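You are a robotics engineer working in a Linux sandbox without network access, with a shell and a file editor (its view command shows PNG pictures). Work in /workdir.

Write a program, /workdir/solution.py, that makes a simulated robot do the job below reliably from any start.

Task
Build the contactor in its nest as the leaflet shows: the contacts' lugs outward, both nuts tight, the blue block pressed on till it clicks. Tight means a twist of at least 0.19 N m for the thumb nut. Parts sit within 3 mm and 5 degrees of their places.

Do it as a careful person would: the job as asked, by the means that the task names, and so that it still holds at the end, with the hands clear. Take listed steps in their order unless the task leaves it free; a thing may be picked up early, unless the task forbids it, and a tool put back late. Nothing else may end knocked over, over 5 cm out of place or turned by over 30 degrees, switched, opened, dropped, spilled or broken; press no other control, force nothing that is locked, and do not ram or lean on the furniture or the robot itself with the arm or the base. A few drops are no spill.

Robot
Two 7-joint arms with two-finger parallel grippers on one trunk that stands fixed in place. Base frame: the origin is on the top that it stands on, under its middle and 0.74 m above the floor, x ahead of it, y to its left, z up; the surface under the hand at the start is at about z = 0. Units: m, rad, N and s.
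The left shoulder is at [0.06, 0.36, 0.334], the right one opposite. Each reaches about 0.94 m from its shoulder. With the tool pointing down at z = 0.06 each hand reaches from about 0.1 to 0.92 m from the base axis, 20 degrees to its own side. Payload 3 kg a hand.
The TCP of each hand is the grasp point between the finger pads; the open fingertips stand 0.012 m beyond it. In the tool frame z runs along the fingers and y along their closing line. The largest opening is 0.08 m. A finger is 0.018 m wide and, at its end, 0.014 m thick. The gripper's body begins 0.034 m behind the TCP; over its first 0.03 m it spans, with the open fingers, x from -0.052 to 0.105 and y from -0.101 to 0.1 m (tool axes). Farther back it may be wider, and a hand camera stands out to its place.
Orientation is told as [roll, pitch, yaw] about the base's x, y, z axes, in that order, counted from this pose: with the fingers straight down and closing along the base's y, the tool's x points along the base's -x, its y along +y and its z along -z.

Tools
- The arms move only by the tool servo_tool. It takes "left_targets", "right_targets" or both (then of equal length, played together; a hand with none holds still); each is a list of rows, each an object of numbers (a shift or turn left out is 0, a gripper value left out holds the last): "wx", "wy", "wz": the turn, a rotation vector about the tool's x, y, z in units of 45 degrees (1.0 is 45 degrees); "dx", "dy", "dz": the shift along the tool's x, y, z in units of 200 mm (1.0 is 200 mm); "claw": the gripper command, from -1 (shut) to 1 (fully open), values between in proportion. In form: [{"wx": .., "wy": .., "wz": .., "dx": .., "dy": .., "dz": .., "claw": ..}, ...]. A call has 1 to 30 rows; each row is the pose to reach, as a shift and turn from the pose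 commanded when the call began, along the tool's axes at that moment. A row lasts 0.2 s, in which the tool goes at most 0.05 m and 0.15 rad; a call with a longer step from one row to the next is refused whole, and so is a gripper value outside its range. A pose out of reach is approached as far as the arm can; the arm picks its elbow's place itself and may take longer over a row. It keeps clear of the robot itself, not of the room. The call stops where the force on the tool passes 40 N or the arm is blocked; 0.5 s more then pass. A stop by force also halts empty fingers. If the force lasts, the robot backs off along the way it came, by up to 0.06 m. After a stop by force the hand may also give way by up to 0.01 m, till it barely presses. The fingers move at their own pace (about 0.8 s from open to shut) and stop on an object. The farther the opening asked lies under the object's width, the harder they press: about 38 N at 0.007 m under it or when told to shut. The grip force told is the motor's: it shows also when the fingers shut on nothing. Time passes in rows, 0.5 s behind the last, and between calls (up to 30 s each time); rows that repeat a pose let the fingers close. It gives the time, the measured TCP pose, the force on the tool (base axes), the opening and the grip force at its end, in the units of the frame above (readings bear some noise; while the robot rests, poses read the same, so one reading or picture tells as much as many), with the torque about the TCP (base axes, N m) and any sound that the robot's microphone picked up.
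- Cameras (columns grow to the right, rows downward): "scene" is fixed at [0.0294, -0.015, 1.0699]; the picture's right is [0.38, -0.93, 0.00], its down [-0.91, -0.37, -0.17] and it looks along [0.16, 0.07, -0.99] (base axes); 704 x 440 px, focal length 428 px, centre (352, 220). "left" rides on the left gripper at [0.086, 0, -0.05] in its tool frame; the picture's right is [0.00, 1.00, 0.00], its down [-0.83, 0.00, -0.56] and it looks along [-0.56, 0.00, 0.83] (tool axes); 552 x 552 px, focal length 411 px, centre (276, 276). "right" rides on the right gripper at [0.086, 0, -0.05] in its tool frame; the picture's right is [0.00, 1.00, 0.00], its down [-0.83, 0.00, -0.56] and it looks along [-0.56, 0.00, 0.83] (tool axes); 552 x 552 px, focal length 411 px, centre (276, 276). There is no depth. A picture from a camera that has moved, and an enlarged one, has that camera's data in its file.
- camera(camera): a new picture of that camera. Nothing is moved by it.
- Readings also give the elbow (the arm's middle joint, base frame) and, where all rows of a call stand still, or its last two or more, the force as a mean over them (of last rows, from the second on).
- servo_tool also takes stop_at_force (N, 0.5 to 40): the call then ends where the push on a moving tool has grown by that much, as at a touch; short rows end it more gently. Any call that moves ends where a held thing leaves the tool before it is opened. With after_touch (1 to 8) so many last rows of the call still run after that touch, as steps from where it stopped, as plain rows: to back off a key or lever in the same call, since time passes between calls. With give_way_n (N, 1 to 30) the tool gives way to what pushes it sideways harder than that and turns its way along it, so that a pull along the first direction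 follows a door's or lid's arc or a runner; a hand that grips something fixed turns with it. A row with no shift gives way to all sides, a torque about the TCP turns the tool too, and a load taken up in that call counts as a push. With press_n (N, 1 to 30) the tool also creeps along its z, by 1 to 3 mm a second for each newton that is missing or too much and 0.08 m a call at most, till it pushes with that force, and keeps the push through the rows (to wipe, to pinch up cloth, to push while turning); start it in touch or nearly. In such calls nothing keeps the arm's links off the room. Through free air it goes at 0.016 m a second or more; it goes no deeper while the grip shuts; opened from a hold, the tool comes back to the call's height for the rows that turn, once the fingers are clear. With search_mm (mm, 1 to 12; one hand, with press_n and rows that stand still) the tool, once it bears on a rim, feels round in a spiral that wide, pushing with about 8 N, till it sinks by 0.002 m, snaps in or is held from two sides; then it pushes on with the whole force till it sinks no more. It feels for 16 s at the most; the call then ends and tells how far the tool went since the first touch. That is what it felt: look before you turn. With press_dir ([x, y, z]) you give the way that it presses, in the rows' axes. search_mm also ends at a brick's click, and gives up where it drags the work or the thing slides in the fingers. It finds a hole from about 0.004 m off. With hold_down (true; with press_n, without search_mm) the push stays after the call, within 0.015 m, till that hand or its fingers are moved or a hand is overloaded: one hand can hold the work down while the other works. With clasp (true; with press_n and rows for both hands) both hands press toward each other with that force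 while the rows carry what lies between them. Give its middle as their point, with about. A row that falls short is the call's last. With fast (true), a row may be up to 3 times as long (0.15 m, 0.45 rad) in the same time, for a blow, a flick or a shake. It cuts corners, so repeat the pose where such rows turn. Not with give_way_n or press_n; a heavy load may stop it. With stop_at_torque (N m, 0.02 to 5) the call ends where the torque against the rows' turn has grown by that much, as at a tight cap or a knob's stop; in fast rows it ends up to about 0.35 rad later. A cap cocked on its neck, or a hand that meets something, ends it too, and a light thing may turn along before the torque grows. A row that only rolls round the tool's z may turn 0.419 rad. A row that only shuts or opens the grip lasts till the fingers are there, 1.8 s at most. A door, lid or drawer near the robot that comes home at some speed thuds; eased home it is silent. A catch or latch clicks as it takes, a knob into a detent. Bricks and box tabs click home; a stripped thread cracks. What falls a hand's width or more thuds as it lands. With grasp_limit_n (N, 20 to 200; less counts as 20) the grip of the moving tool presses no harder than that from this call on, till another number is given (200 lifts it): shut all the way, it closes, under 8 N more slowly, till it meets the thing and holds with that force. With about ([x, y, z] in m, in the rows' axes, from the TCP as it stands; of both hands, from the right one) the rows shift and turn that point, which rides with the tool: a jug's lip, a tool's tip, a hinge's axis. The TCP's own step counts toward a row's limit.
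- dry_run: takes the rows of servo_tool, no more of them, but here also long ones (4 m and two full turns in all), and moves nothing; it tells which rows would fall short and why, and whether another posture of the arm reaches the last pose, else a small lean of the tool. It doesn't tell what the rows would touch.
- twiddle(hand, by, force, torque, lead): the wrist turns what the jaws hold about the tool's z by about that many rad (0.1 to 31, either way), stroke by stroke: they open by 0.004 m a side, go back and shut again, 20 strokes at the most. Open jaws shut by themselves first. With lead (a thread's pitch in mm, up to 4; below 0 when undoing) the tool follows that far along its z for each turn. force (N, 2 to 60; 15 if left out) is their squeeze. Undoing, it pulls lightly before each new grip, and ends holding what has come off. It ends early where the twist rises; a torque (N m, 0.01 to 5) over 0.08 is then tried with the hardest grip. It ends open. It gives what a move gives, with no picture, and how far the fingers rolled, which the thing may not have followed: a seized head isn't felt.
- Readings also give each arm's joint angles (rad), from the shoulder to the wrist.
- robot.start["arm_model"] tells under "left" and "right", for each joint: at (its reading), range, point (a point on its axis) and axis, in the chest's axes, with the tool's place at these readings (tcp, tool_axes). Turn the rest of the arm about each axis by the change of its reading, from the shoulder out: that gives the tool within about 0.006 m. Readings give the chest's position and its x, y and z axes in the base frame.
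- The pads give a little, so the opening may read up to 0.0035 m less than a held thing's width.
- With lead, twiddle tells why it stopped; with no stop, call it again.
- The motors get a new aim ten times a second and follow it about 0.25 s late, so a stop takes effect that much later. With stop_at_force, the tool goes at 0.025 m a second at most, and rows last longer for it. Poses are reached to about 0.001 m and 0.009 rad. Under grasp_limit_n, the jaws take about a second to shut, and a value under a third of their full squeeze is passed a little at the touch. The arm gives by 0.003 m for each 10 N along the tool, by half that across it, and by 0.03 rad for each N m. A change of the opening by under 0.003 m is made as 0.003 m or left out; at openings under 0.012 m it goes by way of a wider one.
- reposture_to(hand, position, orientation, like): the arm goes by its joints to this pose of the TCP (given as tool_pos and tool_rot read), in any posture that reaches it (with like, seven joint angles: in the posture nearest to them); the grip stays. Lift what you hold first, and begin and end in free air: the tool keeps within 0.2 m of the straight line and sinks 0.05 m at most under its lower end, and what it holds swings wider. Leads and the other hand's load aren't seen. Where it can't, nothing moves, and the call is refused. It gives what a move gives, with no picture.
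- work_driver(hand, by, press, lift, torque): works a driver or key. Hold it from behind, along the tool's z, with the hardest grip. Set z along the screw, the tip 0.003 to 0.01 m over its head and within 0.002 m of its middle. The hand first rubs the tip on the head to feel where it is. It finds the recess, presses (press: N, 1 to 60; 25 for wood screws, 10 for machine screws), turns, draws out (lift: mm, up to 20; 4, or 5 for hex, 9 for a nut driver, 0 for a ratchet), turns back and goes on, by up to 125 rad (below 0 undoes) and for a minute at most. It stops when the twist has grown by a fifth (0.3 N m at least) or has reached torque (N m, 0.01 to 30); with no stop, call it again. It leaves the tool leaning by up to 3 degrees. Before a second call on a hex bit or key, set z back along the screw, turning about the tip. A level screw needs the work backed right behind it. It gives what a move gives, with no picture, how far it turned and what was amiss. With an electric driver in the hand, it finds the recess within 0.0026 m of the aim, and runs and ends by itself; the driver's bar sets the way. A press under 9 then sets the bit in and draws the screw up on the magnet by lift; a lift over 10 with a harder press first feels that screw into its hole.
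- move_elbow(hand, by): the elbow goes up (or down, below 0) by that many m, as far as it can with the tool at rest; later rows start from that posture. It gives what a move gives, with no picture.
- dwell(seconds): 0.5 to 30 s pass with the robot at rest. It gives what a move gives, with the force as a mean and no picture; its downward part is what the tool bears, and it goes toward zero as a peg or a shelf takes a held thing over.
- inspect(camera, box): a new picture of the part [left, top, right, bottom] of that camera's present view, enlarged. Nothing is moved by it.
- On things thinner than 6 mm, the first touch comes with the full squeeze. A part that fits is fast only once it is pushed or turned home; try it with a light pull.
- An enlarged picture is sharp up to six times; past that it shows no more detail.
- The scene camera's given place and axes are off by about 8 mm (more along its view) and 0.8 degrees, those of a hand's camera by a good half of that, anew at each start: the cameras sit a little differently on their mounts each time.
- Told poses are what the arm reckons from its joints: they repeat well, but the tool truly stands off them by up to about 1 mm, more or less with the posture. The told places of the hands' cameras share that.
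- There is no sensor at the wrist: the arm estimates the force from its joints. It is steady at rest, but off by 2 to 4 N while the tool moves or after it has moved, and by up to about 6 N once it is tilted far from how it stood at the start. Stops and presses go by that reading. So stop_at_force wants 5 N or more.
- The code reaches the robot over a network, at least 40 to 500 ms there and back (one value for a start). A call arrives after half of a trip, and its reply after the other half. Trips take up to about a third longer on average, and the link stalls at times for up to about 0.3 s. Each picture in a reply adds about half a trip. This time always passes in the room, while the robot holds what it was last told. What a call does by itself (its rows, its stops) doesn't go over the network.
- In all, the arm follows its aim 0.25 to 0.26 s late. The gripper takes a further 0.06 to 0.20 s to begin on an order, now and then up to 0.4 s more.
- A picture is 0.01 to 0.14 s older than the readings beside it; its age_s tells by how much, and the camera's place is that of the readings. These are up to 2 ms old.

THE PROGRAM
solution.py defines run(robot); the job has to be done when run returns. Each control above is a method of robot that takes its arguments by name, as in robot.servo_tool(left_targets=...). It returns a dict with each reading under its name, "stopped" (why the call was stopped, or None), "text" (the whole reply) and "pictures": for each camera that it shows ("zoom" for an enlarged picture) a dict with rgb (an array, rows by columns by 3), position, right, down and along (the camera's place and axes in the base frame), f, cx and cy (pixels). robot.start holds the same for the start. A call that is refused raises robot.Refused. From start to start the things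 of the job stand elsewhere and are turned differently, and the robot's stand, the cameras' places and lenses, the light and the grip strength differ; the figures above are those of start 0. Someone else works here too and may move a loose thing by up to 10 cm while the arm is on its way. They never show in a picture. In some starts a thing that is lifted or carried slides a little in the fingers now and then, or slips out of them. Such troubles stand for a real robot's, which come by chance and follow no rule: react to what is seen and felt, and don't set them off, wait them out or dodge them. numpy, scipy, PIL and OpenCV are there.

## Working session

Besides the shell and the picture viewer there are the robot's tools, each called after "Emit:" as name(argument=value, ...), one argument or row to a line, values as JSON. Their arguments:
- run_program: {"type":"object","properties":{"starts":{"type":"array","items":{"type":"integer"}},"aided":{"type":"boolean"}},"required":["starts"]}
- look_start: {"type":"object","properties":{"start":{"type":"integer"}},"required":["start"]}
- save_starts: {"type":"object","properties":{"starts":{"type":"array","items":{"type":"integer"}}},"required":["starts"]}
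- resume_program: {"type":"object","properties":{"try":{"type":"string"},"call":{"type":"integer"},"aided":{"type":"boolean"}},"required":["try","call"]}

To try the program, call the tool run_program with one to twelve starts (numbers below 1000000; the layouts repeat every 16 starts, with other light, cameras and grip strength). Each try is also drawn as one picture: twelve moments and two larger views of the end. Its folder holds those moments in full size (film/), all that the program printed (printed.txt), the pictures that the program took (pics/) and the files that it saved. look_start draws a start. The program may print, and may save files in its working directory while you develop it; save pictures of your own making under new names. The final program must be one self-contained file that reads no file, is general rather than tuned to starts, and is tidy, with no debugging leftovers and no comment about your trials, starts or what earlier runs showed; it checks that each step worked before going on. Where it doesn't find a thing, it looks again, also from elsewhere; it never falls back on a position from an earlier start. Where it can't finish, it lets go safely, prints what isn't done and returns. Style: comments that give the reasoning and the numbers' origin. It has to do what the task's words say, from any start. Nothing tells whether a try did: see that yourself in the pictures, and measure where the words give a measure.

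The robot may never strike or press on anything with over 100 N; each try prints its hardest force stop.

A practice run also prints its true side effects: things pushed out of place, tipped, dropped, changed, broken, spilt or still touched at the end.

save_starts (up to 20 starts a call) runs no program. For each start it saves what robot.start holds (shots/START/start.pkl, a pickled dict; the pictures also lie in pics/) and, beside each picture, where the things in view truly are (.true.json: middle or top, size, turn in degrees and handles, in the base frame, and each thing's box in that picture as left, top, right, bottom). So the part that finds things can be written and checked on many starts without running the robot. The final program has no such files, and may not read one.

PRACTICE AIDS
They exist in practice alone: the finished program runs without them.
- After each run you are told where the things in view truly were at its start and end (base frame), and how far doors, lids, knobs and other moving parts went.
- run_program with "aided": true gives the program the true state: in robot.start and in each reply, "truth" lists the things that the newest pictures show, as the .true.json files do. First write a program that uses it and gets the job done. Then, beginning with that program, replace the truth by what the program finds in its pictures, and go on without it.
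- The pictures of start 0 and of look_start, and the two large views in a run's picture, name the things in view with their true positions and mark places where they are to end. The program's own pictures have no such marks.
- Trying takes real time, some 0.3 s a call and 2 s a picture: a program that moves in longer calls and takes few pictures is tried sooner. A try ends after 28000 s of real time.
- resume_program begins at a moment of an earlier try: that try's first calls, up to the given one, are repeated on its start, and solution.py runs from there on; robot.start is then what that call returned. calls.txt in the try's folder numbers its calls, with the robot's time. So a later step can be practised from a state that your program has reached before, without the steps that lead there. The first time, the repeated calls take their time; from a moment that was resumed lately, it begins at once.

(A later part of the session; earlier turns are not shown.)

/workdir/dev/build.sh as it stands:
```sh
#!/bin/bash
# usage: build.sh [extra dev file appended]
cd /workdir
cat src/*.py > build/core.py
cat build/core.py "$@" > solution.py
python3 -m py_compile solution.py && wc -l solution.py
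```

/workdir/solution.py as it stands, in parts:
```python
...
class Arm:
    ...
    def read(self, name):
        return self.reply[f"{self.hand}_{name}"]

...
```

```bash
cd /workdir && dev/build.sh && wc -l solution.py && awk 'length>120' solution.py | head && python -c "import ast;ast.parse(open('solution.py').read())" && sed -n 1,400p solution.py
```

```text
2411 solution.py
2411 solution.py
"""Builds the contactor in its nest, in the leaflet's order.

The hand cameras do all the looking.  Every thing has a small solid model, and
the model's edges are fitted to the pictures: to find a part on the mat, to see
how it lies in the fingers, to see where its seat is, and to check that it sits.
Parts that cannot be taken straight to their seat (too near an arm's foot, the
leaflet or the frame, or too far off) are first fetched to a free spot.

Poses are 4 x 4 matrices in metres.  Models and grips are written in millimetres.
"""
import itertools
from collections import Counter, namedtuple
from contextlib import suppress
from functools import cached_property, lru_cache

import cv2
import numpy as np
from scipy.optimize import least_squares
from scipy.spatial.transform import Rotation

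MM = 0.001
DEG = np.pi / 180
BOTH = (-1, 1)
inv = np.linalg.inv
norm = np.linalg.norm


class Trouble(Exception):
    """A step did not work; the text says what was seen or felt."""


class OutOfReach(Trouble):
    """An arm has stopped short of its aim, in free air."""


class DeadEnd(Trouble):
    """A step did not work, and cannot be begun anew."""


# A picture that shows next to nothing may also make a fit break down; that is one more reason to look again.
SETBACKS = (Trouble, ValueError, cv2.error)


def rating_of(pair):
    return pair[0]


def first(choices):
    """The first choice that is not None; the later ones are not worked out."""
    return next(filter(None, choices), None)


# ---------------------------------------------------------------- geometry

def turn(x=0.0, y=0.0, z=0.0):
    return Rotation.from_rotvec([x, y, z]).as_matrix()


def pose(place=(0, 0, 0), axes=np.eye(3)):
    T = np.eye(4)
    T[:3, :3], T[:3, 3] = axes, place
    return T


def flat(x=0.0, y=0.0, z=0.0, yaw=0.0):
    return pose((x, y, z), turn(z=yaw))


def twist(step):
    """The pose made of a shift and a rotation vector, six numbers in all."""
    return pose(step[:3], turn(*step[3:]))


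def untwist(T):
    return np.r_[T[:3, 3], Rotation.from_matrix(T[:3, :3]).as_rotvec()]


def carry(T, points):
    return np.asarray(points) @ T[:3, :3].T + T[:3, 3]


def unit(v):
    return v / np.maximum(norm(v, axis=-1, keepdims=True), 1e-12)


def wrap(angle, period=2 * np.pi):
    return (angle + period / 2) % period - period / 2


def yaw_of(T):
    return np.arctan2(T[1, 0], T[0, 0])


def tilt_of(T):
    return np.arccos(np.clip(T[2, 2], -1, 1))


def raised(T, height):
    return flat(z=height) @ T


def lattice(*steps):
    """The poses made of all combinations of these shifts (mm) and turns (degrees), along and about x, y and z."""
    values = np.array(list(itertools.product(*(np.atleast_1d(step) for step in steps)))) * np.repeat([MM, DEG], 3)
    poses = np.tile(np.eye(4), (len(values), 1, 1))
    poses[:, :3, :3], poses[:, :3, 3] = Rotation.from_rotvec(values[:, 3:]).as_matrix(), values[:, :3]
    return poses


def span(count, stride):
    return np.arange(-int(count), count + 1) * stride


def spread(*values):
    """Standard deviations of a pose: three in mm, then three in degrees."""
    return np.array(values, float) * np.repeat([MM, DEG], 3)


# ------------------------------------------------------------ solid models
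# A model is a list of pieces.  A piece may have a convex body ("corners" and
# "planes"), sharp "edges", and "wires": centre lines with a radius, whose
# outline depends on where they are seen from.

def prism(low, high):
    low, high = np.array(low, float) * MM, np.array(high, float) * MM
    sides = unit(np.cross(np.roll(low, -1, 0) - low, high - low))
    planes = np.vstack([np.c_[sides, (sides * low).sum(1)],
                        [0, 0, -1, -low[0, 2]], [0, 0, 1, high[0, 2]]])
    edges = [np.stack([rim, np.roll(rim, -1, 0)], 1) for rim in (low, high)]
    return {"planes": planes, "corners": np.vstack([low, high]),
            "edges": np.concatenate(edges + [np.stack([low, high], 1)])}


def box(x, y, length, width, z0, z1, top=None):
    """An upright box about (x, y); top gives its upper size where it tapers."""
    def rim(a, b, z):
        return [(x + i * a / 2, y + j * b / 2, z) for i, j in ((1, -1), (1, 1), (-1, 1), (-1, -1))]
    return prism(rim(length, width, z0), rim(*(top or (length, width)), z1))


def circle(x, y, diameter, z, count):
    angles = np.arange(count) * 2 * np.pi / count
    return np.c_[x + diameter / 2 * np.cos(angles), y + diameter / 2 * np.sin(angles), np.full(count, z)]


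def hoop(x, y, diameter, z, wire=0.0):
    """A level circle: the rim of a bore or, with a wire radius, a turn of a spring."""
    count = max(12, int(1.5 * diameter))
    rim = circle(x, y, diameter / np.cos(np.pi / count), z, count) * MM
    return {"wires": [(a, b, wire * MM) for a, b in zip(rim, np.roll(rim, -1, 0))]}


def rod(x, y, diameter, z0, z1):
    body = prism(circle(x, y, diameter, z0, 8), circle(x, y, diameter, z1, 8))
    axis = np.array([(x, y, z0), (x, y, z1)]) * MM
    return {"planes": body["planes"], "corners": body["corners"], "wires": [(*axis, diameter / 2 * MM)]}


def pin(x, y, z0, z1):
    """Pins and studs are all 5 mm thick and taper to 3 mm at the tip."""
    return [rod(x, y, 5, z0, z1 - 2), hoop(x, y, 5, z0), hoop(x, y, 3, z1)]


def square_ring(outer, inner, z0, z1):
    middle, wall = (outer + inner) / 4, (outer - inner) / 2
    return ([box(s * middle, 0, wall, outer, z0, z1) for s in BOTH]
            + [box(0, s * middle, inner, wall, z0, z1) for s in BOTH])


class Shape:
    """A model, with points strewn along all of its edges."""

    def __init__(self, pieces, spacing=1.5):
        bodies = [p for p in pieces if "planes" in p]
        most = max(len(p["planes"]) for p in bodies)
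        self.planes = np.array([np.resize(p["planes"], (most, 4)) for p in bodies])
        self.hulls = [p["corners"] for p in bodies]
        self.low, self.high = np.vstack(self.hulls).min(0), np.vstack(self.hulls).max(0)
        self.middle = (self.low + self.high) / 2

        def strew(a, b, radius=0.0):
            count = max(1, int(norm(b - a) / (spacing * MM)))
            points = a + np.outer((np.arange(count) + 0.5) / count, b - a)
            return np.c_[points, np.tile(np.r_[unit(b - a), radius], (count, 1))]

        marks = [strew(a, b, s * radius) for p in pieces for a, b, radius in p.get("wires", ())
                 for s in (BOTH if radius else (1,))]
        for a, b in (edge for p in pieces for edge in p.get("edges", ())):
            # Where pieces join flush there is no edge: two or all four of the
            # quarters round the line are then filled.
            line = strew(a, b)
            u = unit(np.cross(b - a, (1, 0, 0) if abs(line[0, 5]) > 0.7 else (0, 0, 1)))
            v = np.cross(line[0, 3:6], u)
            filled = sum(self.holds(line[:, :3] + 0.25 * MM * (i * u + j * v)) for i in BOTH for j in BOTH)
            marks.append(line[(filled < 2) | (filled == 3)])
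        marks = np.vstack(marks)
        self.points, self.tangents, self.radii = marks[:, :3], marks[:, 3:6], marks[:, 6:]

    def holds(self, points):
        return ((self.planes[..., :3] @ points.T - self.planes[..., 3:]).max(1) < 0).any(0).astype(int)

    def near(self, point, margin):
        return bool(((point > self.low - margin) & (point < self.high + margin)).all())

    def outline(self, eye):
        return self.points + self.radii * unit(np.cross(self.tangents, self.points - eye))

    def hides(self, points, eye):
        """Which points have this body between them and the eye (shrunk a little, to spare its own edges)."""
        rays = unit(points - eye)
        near = norm(np.cross(rays, self.middle - eye), axis=1) < norm(self.high - self.low) / 2
        gap = self.planes[..., 3:] - 0.15 * MM - self.planes[..., :3] @ points[near].T
        rate = self.planes[..., :3] @ (eye - points[near]).T
        cut = gap / np.where(abs(rate) < 1e-12, 1e-12, rate)
        enter = np.where(rate <= -1e-12, cut, 0).max(1)
        leave = np.where(rate > -1e-12, cut, 1).min(1)
        hidden = np.zeros(len(points), bool)
        hidden[near] = (enter < leave).any(0)
        return hidden


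# All sizes below were measured in hand-camera pictures taken from several sides.
# Each model has its origin under its middle, on the face that it stands on.

def frame_model():
    """The magnet frame as it stands in the nest, 6 mm over the mat; x runs from wall to wall."""
    pieces = [box(0, 0, 132, 89.8, 6, 12), box(0, 0, 18, 18, 12, 44), box(0, 0, 18, 18, 44, 46, (16, 16))]
    for s in BOTH:
        pieces += [box(s * 55.05, 0, 21.9, 89.8, 12, 50), box(s * 58.35, 0, 15.3, 89.8, 50, 66),
                   box(0, s * 43.1, 88.2, 3.6, 12, 21.8), box(s * 37, 0, 7.8, 17.8, 12, 45.9)]
        pieces += pin(s * 58, 0, 66, 119.6)
        for t in BOTH:
            pieces += [box(s * 47.4, t * 27.8, 6.6, 34.2, 50, 66)] + pin(s * 58, t * 30, 66, 74)
    return pieces


def nest_model():
    pieces = [box(0, 0, 184, 110, 0, 6)]
    for s, t in itertools.product(BOTH, BOTH):
        pieces += [box(s * 70.5, t * 42.5, 8, 22, 6, 18), box(s * 59, t * 49.5, 15, 8, 6, 18)]
    return pieces


def coil_model():
    return square_ring(42, 19.4, 0, 2.5) + square_ring(37.8, 19.4, 2.5, 25.4) + square_ring(42, 19.4, 25.4, 27.9)


def spring_model():
    # The body is what a mask of the mat shows of it; the turns hide too little to matter.
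    body = prism(circle(0, 0, 31.6, 0, 16), circle(0, 0, 31.6, 14, 16))
    return [{"planes": body["planes"] * (1, 1, 1, 0), "corners": body["corners"]},
            *(hoop(0, 0, 29, z, 1.3) for z in (1.3, 7, 12.7))]


def carrier_model():
    pieces = [box(0, 0, 81.8, 19.6, 0, 7), box(0, 0, 100, 19.9, 7, 12.2)]
    for x in (-30, 0, 30):
        pieces += [box(x, 0, 13.8, 17.8, 12.2, 28.4), box(x, 0, 5, 13.9, 28.4, 37.5),
                   box(x, 0, 5, 13.9, 37.5, 39.9, (3.1, 12))]
    return pieces


def rail_model():
    pieces = [box(0, 0, 131.9, 25.9, 0, 9.9)]
    for s in BOTH:
        pieces += [hoop(s * 58, 0, 6.1, 9.9), box(s * 15, 0, 6.3, 25.6, 9.9, 13.9),
                   box(s * 43.1, 0, 2.5, 25.6, 9.9, 13.9)]
    return pieces + [piece for x in (-30, 0, 30) for piece in pin(x, 0, 9.9, 22)]


def contact_model():
    """The origin is in the bore; the lug stands at -y, the silver pad lies at +y."""
    return [box(0, -1, 20.8, 33.9, 0, 2.9), box(0, -16.5, 20.8, 2.9, 2.9, 18.9),
            hoop(0, 0, 6.4, 2.9), hoop(0, 10, 8, 3.2)]


def bridge_model():
    return ([box(s * 5.5, 0, 4.8, 45.8, 0, 2.9) for s in BOTH] + [box(0, s * 15.3, 6.2, 15.2, 0, 2.9) for s in BOTH]
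            + [box(s * 7.03, 0, 1.74, 45.8, 2.9, 10.9) for s in BOTH])


def chute_model():
    pieces = [box(0, 0, 132, 49.9, 26.2, 31.9), box(0, 0, 22, 12, 31.9, 38.5)]
    for s in BOTH:
        pieces += [box(s * 56.55, 0, 18.9, 49.9, 0, 26.2), box(s * 15, 0, 2.9, 49.8, 7, 26.2),
                   hoop(s * 58, 0, 6.4, 31.9)]
    return pieces


def nut_model():
    body = prism(circle(0, 0, 24.4, 4, 16), circle(0, 0, 24.4, 14, 16))
    return [{**rod(0, 0, 24.4, 4, 14), "planes": body["planes"], "corners": body["corners"]}, rod(0, 0, 12, 0, 4),
            hoop(0, 0, 24.4, 4), hoop(0, 0, 24.4, 14), hoop(0, 0, 5.6, 14)]


def block_model():
    """Four screws on top, and underneath the pocket that takes the chute's head."""
    pocket = {"wires": [(a, b, 0) for a, b in box(0, 0, 22.8, 12.8, 0, 7)["edges"][:4]]}
    screws = [hoop(s * 11, t * 9, diameter, z) for s in BOTH for t in BOTH
              for diameter, z in ((8.6, 26.2), (5.4, 28.2))]
    return [box(0, 0, 39.8, 32, 0, 26.2), pocket, *screws]


def skin(pieces, spacing):
    """Points all over the faces of box-like pieces."""
    points = []
    for low, high in (piece["corners"].reshape(2, 4, 3) for piece in pieces):
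        sizes = norm([high[1] - high[0], high[2] - high[1], high[0] - low[0]], axis=1)
        shares = np.array(list(itertools.product(*(np.linspace(0, 1, int(s / spacing / MM) + 2) for s in sizes))))
        u, v, w = shares[(shares % 1 == 0).any(1)].T[..., None]
        below, above = (rim[0] + u * (rim[1] - rim[0]) + v * (rim[2] - rim[1]) for rim in (low, high))
        points.append(below + w * (above - below))
    return np.vstack(points)


def leaflet_model():
    """A tent board; x runs along its ridge."""
    return [box(0, 0, 416, 180, 0, 265, (416, 2))]


def plinth_model():
    """The foot of the camera's post, which stands on the base frame's origin."""
    return [prism(circle(0, 0, 97, 0, 16), circle(0, 0, 97, 45, 16)), box(0, 0, 64, 64, 45, 61)]


def finger_model(opening, extra=0.0):
    """Both fingers in the hand's frame: origin at the TCP, z up the hand, x toward the camera."""
    def rim(side, width, thickness, z):
        near, far = opening / 2, opening / 2 + thickness + extra
        ends = (near, far, far, near) if side > 0 else (-far, -near, -near, -far)
        return [(i * (width / 2 + extra), y, z) for i, y in zip((1, 1, -1, -1), ends)]
    return [prism(rim(s, *low), rim(s, *high)) for s in BOTH
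            for low, high in (((18, 14.5, -12), (22, 26, 21)), ((22, 26, 21), (22, 26, 34)))]


def palm_model():
    """The gripper's body, its cable box, and the camera with its bracket."""
    return [box(0, 0, 40, 200, 34, 50, (54, 204)), box(0, 0, 54, 204, 50, 105), box(-41, 0, 22, 28, 44, 83),
            box(44, 0, 34, 20, 76, 100), box(70, 0, 18, 20, 68, 90), box(93, 0, 30, 28, 49, 84)]


def flange_points(diameter, z0, z1, spacing):
    """Points round the arm's last links, over the gripper."""
    count = int(np.pi * diameter / spacing)
    return np.vstack([circle(0, 0, diameter, z, count) for z in np.arange(z0, z1 + 1, spacing)]) * MM


SHAPES = {"frame": Shape(frame_model(), 2.5), "nest": Shape(nest_model(), 3),
          "stand": Shape(frame_model() + nest_model(), 3),
          "leaflet": Shape(leaflet_model(), 5), "plinth": Shape(plinth_model(), 5),
          "coil": Shape(coil_model()), "spring": Shape(spring_model()), "carrier": Shape(carrier_model()),
          "rail": Shape(rail_model()), "contact": Shape(contact_model(), 1), "bridge": Shape(bridge_model(), 1),
          "chute": Shape(chute_model()), "nut": Shape(nut_model(), 1), "block": Shape(block_model())}

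# The turn after which a thing looks the same again, in degrees; round things have none.
PERIODS = {"stand": 180, "leaflet": 180, "coil": 90, "spring": 0, "carrier": 180, "rail": 180,
           "contact": 360, "bridge": 180, "chute": 180, "nut": 0, "block": 180}

# Typical colours, as log(red / green) and log(blue / green).
TINTS = {"stand": (0.02, -0.03), "coil": (0.1, -0.2), "spring": (-0.05, -0.03), "carrier": (1.0, -0.05),
         "rail": (0.02, -0.03), "contact": (0.5, -0.35), "bridge": (0.55, -0.35), "chute": (0.05, -0.12),
         "nut": (0.25, -0.85), "block": (-0.3, 0.35)}

# A part that has fallen lies turned about its x or its y axis.  For each such axis: the angles at
# which it can rest (degrees), a point where it can be pinched along that axis, and its width there.
X, Y = np.eye(3)[:2]
FALLS = {
    "coil": [(X, (90,), (0, 0, 14), 40)],
    "spring": [(X, (90,), (0, 0, 7), 31.6)],
    "carrier": [(X, (90,), (0, 0, 25), 73.8)],
    "rail": [(X, (90,), (0, 0, 26), 65)],
    "contact": [(X, (90, 207), (0, -12, 5), 20.8), (Y, (90,), (0, -16.5, 14), 2.9), (-Y, (90,), (0, -16.5, 14), 2.9)],
    "bridge": [(Y, (90, 180), (0, 0, 5), 45.8), (X, (90,), (0, 0, 5), 15.8)],
    "chute": [(X, (90,), (0, 0, 44), 22)],
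    "nut": [(X, (90, 180), (0, 0, 9), 24.4)],
    "block": [(X, (90, 180), (0, 0, 13), 39.8), (Y, (90,), (0, 0, 13), 32)],
}
# T is the part's pose over its spot on the mat; a turn back about the axis leads to the rest numbered back.
Rest = namedtuple("Rest", "T axis point width back")


def grounded(kind, axes):
    """The pose of a part that is turned like this, with its middle over the origin and its lowest corner on the mat."""
    shape = SHAPES[kind]
    return pose((*-axes[:2] @ shape.middle, -(np.vstack(shape.hulls) @ axes[2]).min()), axes)


@lru_cache(None)
def rests(kind):
    """The ways in which a thing can lie on the mat; number 0 is upright."""
    found = [Rest(np.eye(4), None, None, None, 0)]
    for axis, angles, point, width in FALLS.get(kind, ()):
        for i, angle in enumerate(angles):
            T = grounded(kind, turn(*axis * angle * DEG))
            found.append(Rest(T, axis, carry(T, np.array(point) * MM) / MM, width, len(found) - 1 if i else 0))
    return found

# ---------------------------------------------------------- fitting models

class Thing:
```

```bash
cd /workdir && dev/build.sh dev/wrap.py dev/opt.py && wc -l solution.py && cat dev/opt.py | head
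```

```text
2526 solution.py
2526 solution.py
```

Emit:
run_program(
  starts=[71,54,87,70,57,58,59,61,63],
)

```text
start 71: the program ran to its end; ended at 1685 s after 896 calls; force stops 0; side effects: none; picture: runs/043_start71/film.png
truly, at the start (base frame, m): magnet coil middle [0.29, 0.213, 0.014], turned 29.0 degrees; return spring middle [0.144, 0.272, 0.007], turned 133.0 degrees; contact carrier middle [0.138, 0.17, 0.02], turned 20.0 degrees; contact bridge middle [0.191, -0.173, 0.006], turned 18.0 degrees; contact bridge middle [0.459, -0.131, 0.006], turned -51.0 degrees; contact bridge middle [0.444, 0.089, 0.006], turned 93.0 degrees; terminal rail middle [0.262, 0.373, 0.011], turned -90.0 degrees; fixed contact middle [0.201, -0.01, 0.01], turned -168.0 degrees; fixed contact middle [0.507, -0.352, 0.01], turned -89.0 degrees; fixed contact middle [0.445, 0.017, 0.01], turned -165.0 degrees; terminal rail middle [0.416, 0.394, 0.011], turned -160.0 degrees; fixed contact middle [0.387, -0.165, 0.01], turned 0.0 degrees; fixed contact middle [0.384, 0.069, 0.01], turned 1.0 degrees; fixed contact middle [0.15, 0.097, 0.01], turned 130.0 degrees; arc chute middle [0.439, 0.185, 0.02], turned -78.0 degrees; thumb nut middle [0.213, -0.102, 0.007], turned -96.0 degrees
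truly, at the end (base frame, m): magnet coil middle [0.3, 0.05, 0.026], turned 90.0 degrees; return spring middle [0.3, 0.049, 0.047], turned 169.0 degrees; contact carrier middle [0.3, 0.05, 0.074], turned 90.0 degrees; contact bridge middle [0.3, 0.051, 0.089], turned 90.0 degrees; contact bridge middle [0.3, 0.081, 0.089], turned -90.0 degrees; contact bridge middle [0.3, 0.021, 0.089], turned 90.0 degrees; terminal rail middle [0.27, 0.049, 0.077], turned -90.0 degrees; fixed contact middle [0.269, 0.079, 0.086], turned -89.0 degrees; fixed contact middle [0.269, 0.049, 0.086], turned -90.0 degrees; fixed contact middle [0.331, 0.021, 0.085], turned 91.0 degrees; terminal rail middle [0.33, 0.05, 0.077], turned -90.0 degrees; fixed contact middle [0.331, 0.051, 0.085], turned 90.0 degrees; fixed contact middle [0.27, 0.02, 0.086], turned -90.0 degrees; fixed contact middle [0.331, 0.08, 0.085], turned 89.0 degrees; arc chute middle [0.299, 0.051, 0.095], turned -90.0 degrees; thumb nut middle [0.3, 0.108, 0.115], turned -160.0 degrees
Setback: the right arm stopped on its way: stopped in row 4 (right hand): the held thing left the tool; the commanded pose is now the measured one
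Setback: the bridge stops 10 mm over its seat
Setback: the bridge stops 8 mm over its seat
Setback: no clear way to the block
BUILT

start 54: the program ran to its end; ended at 1174 s after 679 calls; force stops 0; side effects: none; picture: runs/043_start54/film.png
truly, at the start (base frame, m): magnet coil middle [0.027, 0.215, 0.014], turned -93.0 degrees; return spring middle [0.446, 0.031, 0.007], turned -146.0 degrees; contact carrier middle [0.186, 0.1, 0.02], turned 85.0 degrees; contact bridge middle [0.47, -0.196, 0.006], turned 12.0 degrees; contact bridge middle [0.456, -0.063, 0.006], turned -68.0 degrees; contact bridge middle [0.238, -0.321, 0.006], turned 19.0 degrees; terminal rail middle [0.422, 0.122, 0.011], turned 8.0 degrees; fixed contact middle [0.352, -0.267, 0.01], turned -164.0 degrees; fixed contact middle [0.206, 0.003, 0.01], turned 58.0 degrees; fixed contact middle [0.211, -0.141, 0.01], turned -133.0 degrees; terminal rail middle [0.43, 0.352, 0.011], turned -93.0 degrees; fixed contact middle [0.304, -0.343, 0.01], turned 4.0 degrees; fixed contact middle [0.414, -0.32, 0.01], turned -173.0 degrees; fixed contact middle [0.151, -0.071, 0.01], turned 151.0 degrees; arc chute middle [0.404, 0.211, 0.02], turned -161.0 degrees; thumb nut middle [0.471, -0.343, 0.007], turned 4.0 degrees
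truly, at the end (base frame, m): magnet coil middle [0.3, -0.001, 0.026], turned -90.0 degrees; contact carrier middle [0.3, 0.0, 0.074], turned 90.0 degrees; contact bridge middle [0.299, 0.03, 0.089], turned -90.0 degrees; contact bridge middle [0.299, 0.0, 0.089], turned -90.0 degrees; contact bridge middle [0.3, -0.03, 0.089], turned 90.0 degrees; terminal rail middle [0.27, -0.001, 0.077], turned -90.0 degrees; fixed contact middle [0.269, -0.001, 0.086], turned -90.0 degrees; fixed contact middle [0.268, 0.029, 0.086], turned -90.0 degrees; fixed contact middle [0.268, -0.031, 0.086], turned -91.0 degrees; terminal rail middle [0.33, 0.0, 0.077], turned -90.0 degrees; fixed contact middle [0.331, 0.03, 0.085], turned 91.0 degrees; fixed contact middle [0.331, 0.0, 0.085], turned 90.0 degrees; fixed contact middle [0.331, -0.03, 0.085], turned 90.0 degrees; arc chute middle [0.301, -0.001, 0.095], turned -90.0 degrees; thumb nut middle [0.3, 0.058, 0.115], turned -54.0 degrees; thumb nut middle [0.3, -0.058, 0.115], turned -76.0 degrees
BUILT

start 87: the program ran to its end; ended at 1530 s after 745 calls; force stops 0; side effects: none; picture: runs/043_start87/film.png
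truly, at the start (base frame, m): magnet coil middle [0.29, 0.213, 0.014], turned 29.0 degrees; return spring middle [0.144, 0.272, 0.007], turned 133.0 degrees; contact carrier middle [0.138, 0.17, 0.02], turned 20.0 degrees; contact bridge middle [0.191, -0.173, 0.006], turned 18.0 degrees; contact bridge middle [0.459, -0.131, 0.006], turned -51.0 degrees; contact bridge middle [0.444, 0.089, 0.006], turned 93.0 degrees; terminal rail middle [0.262, 0.373, 0.011], turned -90.0 degrees; fixed contact middle [0.201, -0.01, 0.01], turned -168.0 degrees; fixed contact middle [0.507, -0.352, 0.01], turned -89.0 degrees; fixed contact middle [0.445, 0.017, 0.01], turned -165.0 degrees; terminal rail middle [0.416, 0.394, 0.011], turned -160.0 degrees; fixed contact middle [0.387, -0.165, 0.01], turned 0.0 degrees; fixed contact middle [0.384, 0.069, 0.01], turned 1.0 degrees; fixed contact middle [0.15, 0.097, 0.01], turned 130.0 degrees; arc chute middle [0.439, 0.185, 0.02], turned -78.0 degrees; thumb nut middle [0.213, -0.102, 0.007], turned -96.0 degrees
truly, at the end (base frame, m): contact carrier middle [0.301, 0.051, 0.074], turned 90.0 degrees; contact bridge middle [0.3, 0.051, 0.089], turned 90.0 degrees; contact bridge middle [0.301, 0.081, 0.089], turned -90.0 degrees; contact bridge middle [0.3, 0.021, 0.089], turned 90.0 degrees; terminal rail middle [0.27, 0.05, 0.077], turned -90.0 degrees; fixed contact middle [0.27, 0.02, 0.086], turned -90.0 degrees; fixed contact middle [0.269, 0.05, 0.086], turned -91.0 degrees; fixed contact middle [0.269, 0.08, 0.086], turned -90.0 degrees; terminal rail middle [0.33, 0.05, 0.077], turned -90.0 degrees; fixed contact middle [0.331, 0.02, 0.085], turned 90.0 degrees; fixed contact middle [0.331, 0.05, 0.085],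 turned 90.0 degrees; fixed contact middle [0.331, 0.08, 0.085], turned 90.0 degrees; arc chute middle [0.3, 0.05, 0.095], turned -90.0 degrees; thumb nut middle [0.3, 0.108, 0.115], turned -170.0 degrees; thumb nut middle [0.3, -0.008, 0.115], turned -21.0 degrees; auxiliary block middle [0.3, 0.05, 0.121], turned 90.0 degrees
Setback: the spot for the bridge is not bare
Setback: the spot for the bridge is not bare
Setback: no clear way to the block
BUILT

start 70: the program ran to its end; ended at 1333 s after 759 calls; force stops 0; side effects: none; picture: runs/043_start70/film.png
truly, at the start (base frame, m): return spring middle [0.446, 0.031, 0.007], turned -146.0 degrees; contact carrier middle [0.186, 0.1, 0.02], turned 85.0 degrees; contact bridge middle [0.47, -0.196, 0.006], turned 12.0 degrees; contact bridge middle [0.456, -0.063, 0.006], turned -68.0 degrees; contact bridge middle [0.238, -0.321, 0.006], turned 19.0 degrees; terminal rail middle [0.422, 0.122, 0.011], turned 8.0 degrees; fixed contact middle [0.352, -0.267, 0.01], turned -164.0 degrees; fixed contact middle [0.206, 0.003, 0.01], turned 58.0 degrees; fixed contact middle [0.211, -0.141, 0.01], turned -133.0 degrees; terminal rail middle [0.43, 0.352, 0.011], turned -93.0 degrees; fixed contact middle [0.304, -0.343, 0.01], turned 4.0 degrees; fixed contact middle [0.414, -0.32, 0.01], turned -173.0 degrees; fixed contact middle [0.151, -0.071, 0.01], turned 151.0 degrees; arc chute middle [0.404, 0.211, 0.02], turned -161.0 degrees; thumb nut middle [0.471, -0.343, 0.007], turned 4.0 degrees; thumb nut middle [0.363, -0.357, 0.007], turned -30.0 degrees
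truly, at the end (base frame, m): contact carrier middle [0.299, 0.0, 0.074], turned 90.0 degrees; contact bridge middle [0.3, 0.03, 0.089], turned -90.0 degrees; contact bridge middle [0.3, 0.0, 0.089], turned -90.0 degrees; contact bridge middle [0.299, -0.031, 0.089], turned 89.0 degrees; terminal rail middle [0.269, 0.0, 0.077], turned 90.0 degrees; fixed contact middle [0.268, 0.0, 0.086], turned -91.0 degrees; fixed contact middle [0.331, 0.029, 0.085], turned 89.0 degrees; fixed contact middle [0.269, -0.031, 0.086], turned -90.0 degrees; terminal rail middle [0.33, -0.001, 0.077], turned -90.0 degrees; fixed contact middle [0.331, 0.0, 0.085], turned 90.0 degrees; fixed contact middle [0.269, 0.029, 0.086], turned -90.0 degrees; fixed contact middle [0.331, -0.031, 0.085], turned 89.0 degrees; arc chute middle [0.3, -0.001, 0.095], turned 90.0 degrees; thumb nut middle [0.3, 0.058, 0.115], turned -60.0 degrees; thumb nut middle [0.3, -0.058, 0.115], turned -108.0 degrees; auxiliary block middle [0.3, -0.001, 0.121], turned 91.0 degrees
Setback: the left arm stopped on its way: stopped in row 4 (left hand): the held thing left the tool; the commanded pose is now the measured one
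Setback: the right arm stopped on its way: stopped in row 3 (right hand): the held thing left the tool; the commanded pose is now the measured one
BUILT

start 57: the program ran to its end; ended at 1206 s after 654 calls; force stops 0; side effects: none; picture: runs/043_start57/film.png
truly, at the start (base frame, m): magnet coil middle [0.457, -0.114, 0.014], turned -99.0 degrees; return spring middle [0.362, -0.184, 0.007], turned 97.0 degrees; contact carrier middle [0.259, 0.202, 0.02], turned -38.0 degrees; contact bridge middle [0.34, 0.06, 0.006], turned -120.0 degrees; contact bridge middle [0.305, -0.23, 0.006], turned -115.0 degrees; contact bridge middle [0.211, -0.243, 0.006], turned 21.0 degrees; terminal rail middle [0.138, 0.201, 0.011], turned 87.0 degrees; fixed contact middle [0.127, -0.032, 0.01], turned 90.0 degrees; fixed contact middle [0.172, 0.051, 0.01], turned 178.0 degrees; fixed contact middle [0.19, -0.439, 0.01], turned 163.0 degrees; terminal rail middle [0.335, 0.329, 0.011], turned 19.0 degrees; fixed contact middle [0.356, -0.297, 0.01], turned -168.0 degrees; fixed contact middle [0.173, -0.113, 0.01], turned 16.0 degrees; fixed contact middle [0.416, 0.001, 0.01], turned -81.0 degrees; arc chute middle [0.421, 0.186, 0.02], turned -13.0 degrees; thumb nut middle [0.13, -0.144, 0.007], turned 175.0 degrees
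truly, at the end (base frame, m): magnet coil middle [0.3, -0.049, 0.026], turned 180.0 degrees; return spring middle [0.3, -0.05, 0.047], turned 67.0 degrees; contact bridge middle [0.3, -0.019, 0.089], turned -91.0 degrees; terminal rail middle [0.269, -0.049, 0.077], turned 90.0 degrees; fixed contact middle [0.33, -0.08, 0.085], turned 89.0 degrees; fixed contact middle [0.33, -0.02, 0.085], turned 89.0 degrees; fixed contact middle [0.33, -0.05, 0.085], turned 90.0 degrees; terminal rail middle [0.329, -0.05, 0.077], turned 90.0 degrees; fixed contact middle [0.268, -0.05, 0.086], turned -90.0 degrees; fixed contact middle [0.268, -0.079, 0.086], turned -90.0 degrees; fixed contact middle [0.269, -0.02, 0.086], turned -90.0 degrees; arc chute middle [0.299, -0.049, 0.095], turned -90.0 degrees; thumb nut middle [0.3, 0.008, 0.115], turned 124.0 degrees; thumb nut middle [0.3, -0.108, 0.115], turned 37.0 degrees; auxiliary block middle [0.299, -0.049, 0.121], turned -90.0 degrees
Setback: the spot for the bridge is not bare
Setback: the left arm stopped on its way: stopped in row 4 (left hand): the held thing left the tool; the commanded pose is now the measured one
BUILT

start 58: the program ran to its end; ended at 1437 s after 665 calls; force stops 0; side effects: none; picture: runs/043_start58/film.png
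truly, at the start (base frame, m): magnet coil middle [0.418, 0.032, 0.014], turned -177.0 degrees; return spring middle [0.28, 0.155, 0.007], turned 118.0 degrees; contact carrier middle [0.277, 0.074, 0.02], turned -168.0 degrees; contact bridge middle [0.439, -0.238, 0.006], turned 51.0 degrees; contact bridge middle [0.429, -0.122, 0.006], turned 136.0 degrees; contact bridge middle [0.279, -0.232, 0.006], turned -65.0 degrees; terminal rail middle [0.227, 0.29, 0.011], turned -63.0 degrees; fixed contact middle [0.128, -0.19, 0.01], turned 134.0 degrees; fixed contact middle [0.212, -0.176, 0.01], turned 23.0 degrees; fixed contact middle [0.397, -0.409, 0.01], turned -54.0 degrees; terminal rail middle [0.432, 0.158, 0.011], turned -75.0 degrees; fixed contact middle [0.337, -0.235, 0.01], turned -27.0 degrees; fixed contact middle [0.445, -0.022, 0.01], turned -91.0 degrees; fixed contact middle [0.376, -0.158, 0.01], turned 171.0 degrees; arc chute middle [0.144, 0.16, 0.02], turned 166.0 degrees; thumb nut middle [0.302, -0.379, 0.007], turned 162.0 degrees
truly, at the end (base frame, m): contact bridge middle [0.299, -0.049, 0.089], turned 90.0 degrees; contact bridge middle [0.299, -0.02, 0.089], turned 90.0 degrees; contact bridge middle [0.299, -0.079, 0.089], turned -90.0 degrees; terminal rail middle [0.27, -0.049, 0.077], turned -90.0 degrees; fixed contact middle [0.331, -0.05, 0.085], turned 90.0 degrees; fixed contact middle [0.331, -0.08, 0.085], turned 90.0 degrees; fixed contact middle [0.331, -0.02, 0.085], turned 89.0 degrees; terminal rail middle [0.33, -0.05, 0.077], turned -90.0 degrees; fixed contact middle [0.269, -0.049, 0.086], turned -90.0 degrees; fixed contact middle [0.269, -0.019, 0.086], turned -90.0 degrees; fixed contact middle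 [0.269, -0.079, 0.086], turned -90.0 degrees; arc chute middle [0.299, -0.05, 0.095], turned 90.0 degrees; thumb nut middle [0.3, -0.108, 0.115], turned 93.0 degrees; thumb nut middle [0.3, 0.008, 0.115], turned -126.0 degrees; auxiliary block middle [0.299, -0.05, 0.121], turned 90.0 degrees
BUILT

start 59: the program ran to its end; ended at 1564 s after 701 calls; force stops 0; side effects: none; picture: runs/043_start59/film.png
truly, at the start (base frame, m): magnet coil middle [0.476, 0.292, 0.014], turned 36.0 degrees; return spring middle [0.397, -0.068, 0.007], turned -177.0 degrees; contact carrier middle [0.391, 0.334, 0.02], turned 71.0 degrees; contact bridge middle [0.213, -0.179, 0.006], turned -129.0 degrees; contact bridge middle [0.207, -0.283, 0.006], turned 57.0 degrees; contact bridge middle [0.298, -0.263, 0.006], turned -151.0 degrees; terminal rail middle [0.267, 0.204, 0.011], turned 67.0 degrees; fixed contact middle [0.399, -0.379, 0.01], turned 137.0 degrees; fixed contact middle [0.438, -0.278, 0.01], turned 97.0 degrees; fixed contact middle [0.113, 0.035, 0.01], turned -104.0 degrees; terminal rail middle [0.076, 0.225, 0.011], turned 6.0 degrees; fixed contact middle [0.125, -0.042, 0.01], turned 26.0 degrees; fixed contact middle [0.274, -0.192, 0.01], turned -162.0 degrees; fixed contact middle [0.17, -0.031, 0.01], turned -177.0 degrees; arc chute middle [0.39, 0.109, 0.02], turned -123.0 degrees; thumb nut middle [0.256, -0.448, 0.007], turned 113.0 degrees
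truly, at the end (base frame, m): contact bridge middle [0.251, -0.029, 0.089], turned -90.0 degrees; contact bridge middle [0.251, 0.001, 0.089], turned 90.0 degrees; contact bridge middle [0.251, 0.031, 0.089], turned -90.0 degrees; terminal rail middle [0.28, 0.001, 0.077], turned 90.0 degrees; fixed contact middle [0.281, 0.0, 0.086], turned 90.0 degrees; fixed contact middle [0.281, 0.03, 0.086], turned 89.0 degrees; fixed contact middle [0.281, -0.029, 0.086], turned 90.0 degrees; terminal rail middle [0.221, 0.0, 0.077], turned 90.0 degrees; fixed contact middle [0.22, 0.0, 0.085], turned -90.0 degrees; fixed contact middle [0.22, 0.03, 0.085], turned -90.0 degrees; fixed contact middle [0.22, -0.03, 0.085], turned -90.0 degrees; arc chute middle [0.25, 0.0, 0.095], turned -91.0 degrees; thumb nut middle [0.25, 0.058, 0.115], turned 60.0 degrees; thumb nut middle [0.25, -0.058, 0.115], turned 45.0 degrees; auxiliary block middle [0.25, 0.0, 0.121], turned 89.0 degrees
BUILT

start 61: the program ran to its end; ended at 1238 s after 677 calls; force stops 0; side effects: none; picture: runs/043_start61/film.png
truly, at the start (base frame, m): magnet coil middle [0.253, 0.105, 0.014], turned 87.0 degrees; return spring middle [0.358, -0.195, 0.007], turned -79.0 degrees; contact carrier middle [0.097, 0.189, 0.02], turned 87.0 degrees; contact bridge middle [0.289, -0.269, 0.006], turned 112.0 degrees; contact bridge middle [0.113, -0.151, 0.006], turned -147.0 degrees; contact bridge middle [0.45, -0.435, 0.006], turned 23.0 degrees; terminal rail middle [0.435, 0.297, 0.011], turned -36.0 degrees; fixed contact middle [0.111, -0.051, 0.01], turned -71.0 degrees; fixed contact middle [0.128, 0.038, 0.01], turned 18.0 degrees; fixed contact middle [0.42, -0.14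, 0.01], turned -36.0 degrees; terminal rail middle [0.205, -0.013, 0.011], turned -87.0 degrees; fixed contact middle [0.421, 0.007, 0.01], turned -106.0 degrees; fixed contact middle [0.16, -0.246, 0.01], turned 93.0 degrees; fixed contact middle [0.235, -0.433, 0.01], turned 18.0 degrees; arc chute middle [0.352, 0.151, 0.02], turned -58.0 degrees; thumb nut middle [0.22, -0.18, 0.007], turned -162.0 degrees
truly, at the end (base frame, m): return spring middle [0.3, -0.05, 0.047], turned -87.0 degrees; contact bridge middle [0.3, -0.02, 0.089], turned 90.0 degrees; contact bridge middle [0.3, -0.05, 0.089], turned 90.0 degrees; terminal rail middle [0.27, -0.049, 0.077], turned -90.0 degrees; fixed contact middle [0.33, -0.08, 0.085], turned 89.0 degrees; fixed contact middle [0.269, -0.079, 0.086], turned -91.0 degrees; fixed contact middle [0.269, -0.019, 0.086], turned -90.0 degrees; terminal rail middle [0.33, -0.05, 0.077], turned -90.0 degrees; fixed contact middle [0.269, -0.049, 0.086], turned -90.0 degrees; fixed contact middle [0.331, -0.05, 0.085], turned 91.0 degrees; fixed contact middle [0.331, -0.02, 0.085], turned 90.0 degrees; arc chute middle [0.3, -0.049, 0.095], turned -90.0 degrees; thumb nut middle [0.3, -0.108, 0.115], turned 146.0 degrees; thumb nut middle [0.3, 0.008, 0.115], turned 135.0 degrees; auxiliary block middle [0.301, -0.049, 0.121], turned 90.0 degrees
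BUILT

start 63: the program ran to its end; ended at 1358 s after 717 calls; force stops 0; side effects: none; picture: runs/043_start63/film.png
truly, at the start (base frame, m): magnet coil middle [0.359, 0.233, 0.014], turned 73.0 degrees; return spring middle [0.506, 0.366, 0.007], turned -43.0 degrees; contact carrier middle [0.288, 0.372, 0.02], turned 83.0 degrees; contact bridge middle [0.391, 0.01, 0.006], turned -124.0 degrees; contact bridge middle [0.37, -0.076, 0.006], turned -172.0 degrees; contact bridge middle [0.114, 0.047, 0.006], turned 44.0 degrees; terminal rail middle [0.275, 0.529, 0.011], turned 146.0 degrees; fixed contact middle [0.273, -0.306, 0.01], turned 25.0 degrees; fixed contact middle [0.447, -0.077, 0.01], turned -99.0 degrees; fixed contact middle [0.201, 0.078, 0.01], turned -113.0 degrees; terminal rail middle [0.166, 0.243, 0.011], turned -74.0 degrees; fixed contact middle [0.503, -0.257, 0.01], turned -95.0 degrees; fixed contact middle [0.182, -0.148, 0.01], turned 104.0 degrees; fixed contact middle [0.438, -0.23, 0.01], turned 73.0 degrees; arc chute middle [0.45, 0.208, 0.02], turned -70.0 degrees; thumb nut middle [0.254, -0.233, 0.007], turned 53.0 degrees
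truly, at the end (base frame, m): contact carrier middle [0.3, 0.1, 0.074], turned 90.0 degrees; contact bridge middle [0.3, 0.131, 0.089], turned -90.0 degrees; contact bridge middle [0.301, 0.1, 0.089], turned 90.0 degrees; contact bridge middle [0.301, 0.07, 0.089], turned -90.0 degrees; terminal rail middle [0.33, 0.1, 0.077], turned 90.0 degrees; fixed contact middle [0.331, 0.13, 0.086], turned 89.0 degrees; fixed contact middle [0.27, 0.129, 0.085], turned -90.0 degrees; fixed contact middle [0.27, 0.099, 0.085], turned -90.0 degrees; terminal rail middle [0.271, 0.1, 0.077], turned -90.0 degrees; fixed contact middle [0.27, 0.07, 0.085], turned -90.0 degrees; fixed contact middle [0.331, 0.07, 0.086], turned 89.0 degrees; fixed contact middle [0.331, 0.1, 0.086], turned 89.0 degrees; arc chute middle [0.3, 0.1, 0.095], turned -90.0 degrees; thumb nut middle [0.3, 0.042, 0.115], turned 12.0 degrees; thumb nut middle [0.3, 0.158, 0.115], turned 56.0 degrees; auxiliary block middle [0.3, 0.1, 0.121], turned 90.0 degrees
Setback: the right arm stopped on its way: stopped in row 2 (right hand): the held thing left the tool; the commanded pose is now the measured one
BUILT
```

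```bash
cd /workdir && cat dev/c.sh; cat dev/lg.sh; ls runs/043_start71; grep -n "Setback\|setback\|stops\|no clear" runs/043_start71/dev.log | head -20
```

```text
#!/bin/bash
# c.sh RUN pattern before after [nth]
n=$(grep -n "$2" /workdir/runs/$1/dev.log | sed -n "${5:-1}p" | cut -d: -f1)
sed -n "$((n-$3)),$((n+$4))p" /workdir/runs/$1/dev.log | grep -v checkpoint | sed 's/\[servo_tool stopped: stopped in row \([0-9]*\) ([a-z]* hand): the force on the tool changed.*/[touch \1]/; s/  */ /g; s/frame sup//' | cut -c1-${W:-160}; echo
#!/bin/bash
# lg.sh RUN [pattern to drop]: compact dev log
f=/workdir/runs/$1/dev.log
grep -v "${2:-checkpoint}" $f | grep -v '^ *File\|^    [a-z(]\|^$' | sed 's/\[servo_tool stopped: stopped in row \([0-9]*\) ([a-z]* hand): the force on the tool changed.*/[touch \1]/; s/  */ /g' | cut -c1-${W:-170}
calls.txt
dev.log
film
film.png
pics
printed.txt
rec.pkl
solution.py
state
29: 155 >> Setback: the right arm stopped on its way: stopped in row 4 (right hand): the held thing left the tool; the commanded pose is now the measured one
50: 182    [dry] row 7, 8 (row 7: the arm would meet the robot's body; short by 0.025 m and 0.0 rad; no clear po
51: 183    [dry] row 7, 8 (row 7: the arm would meet the robot's body; short by 0.025 m and 0.0 rad; no clear po
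52: 184    [dry] row 7, 8 (row 7: the arm would meet the robot's body; short by 0.026 m and 0.0 rad; no clear po
293: 589 >> Setback: the bridge stops 10 mm over its seat
362: 678 >> Setback: the bridge stops 8 mm over its seat
479: 856 >> Setback: no clear way to the block
```

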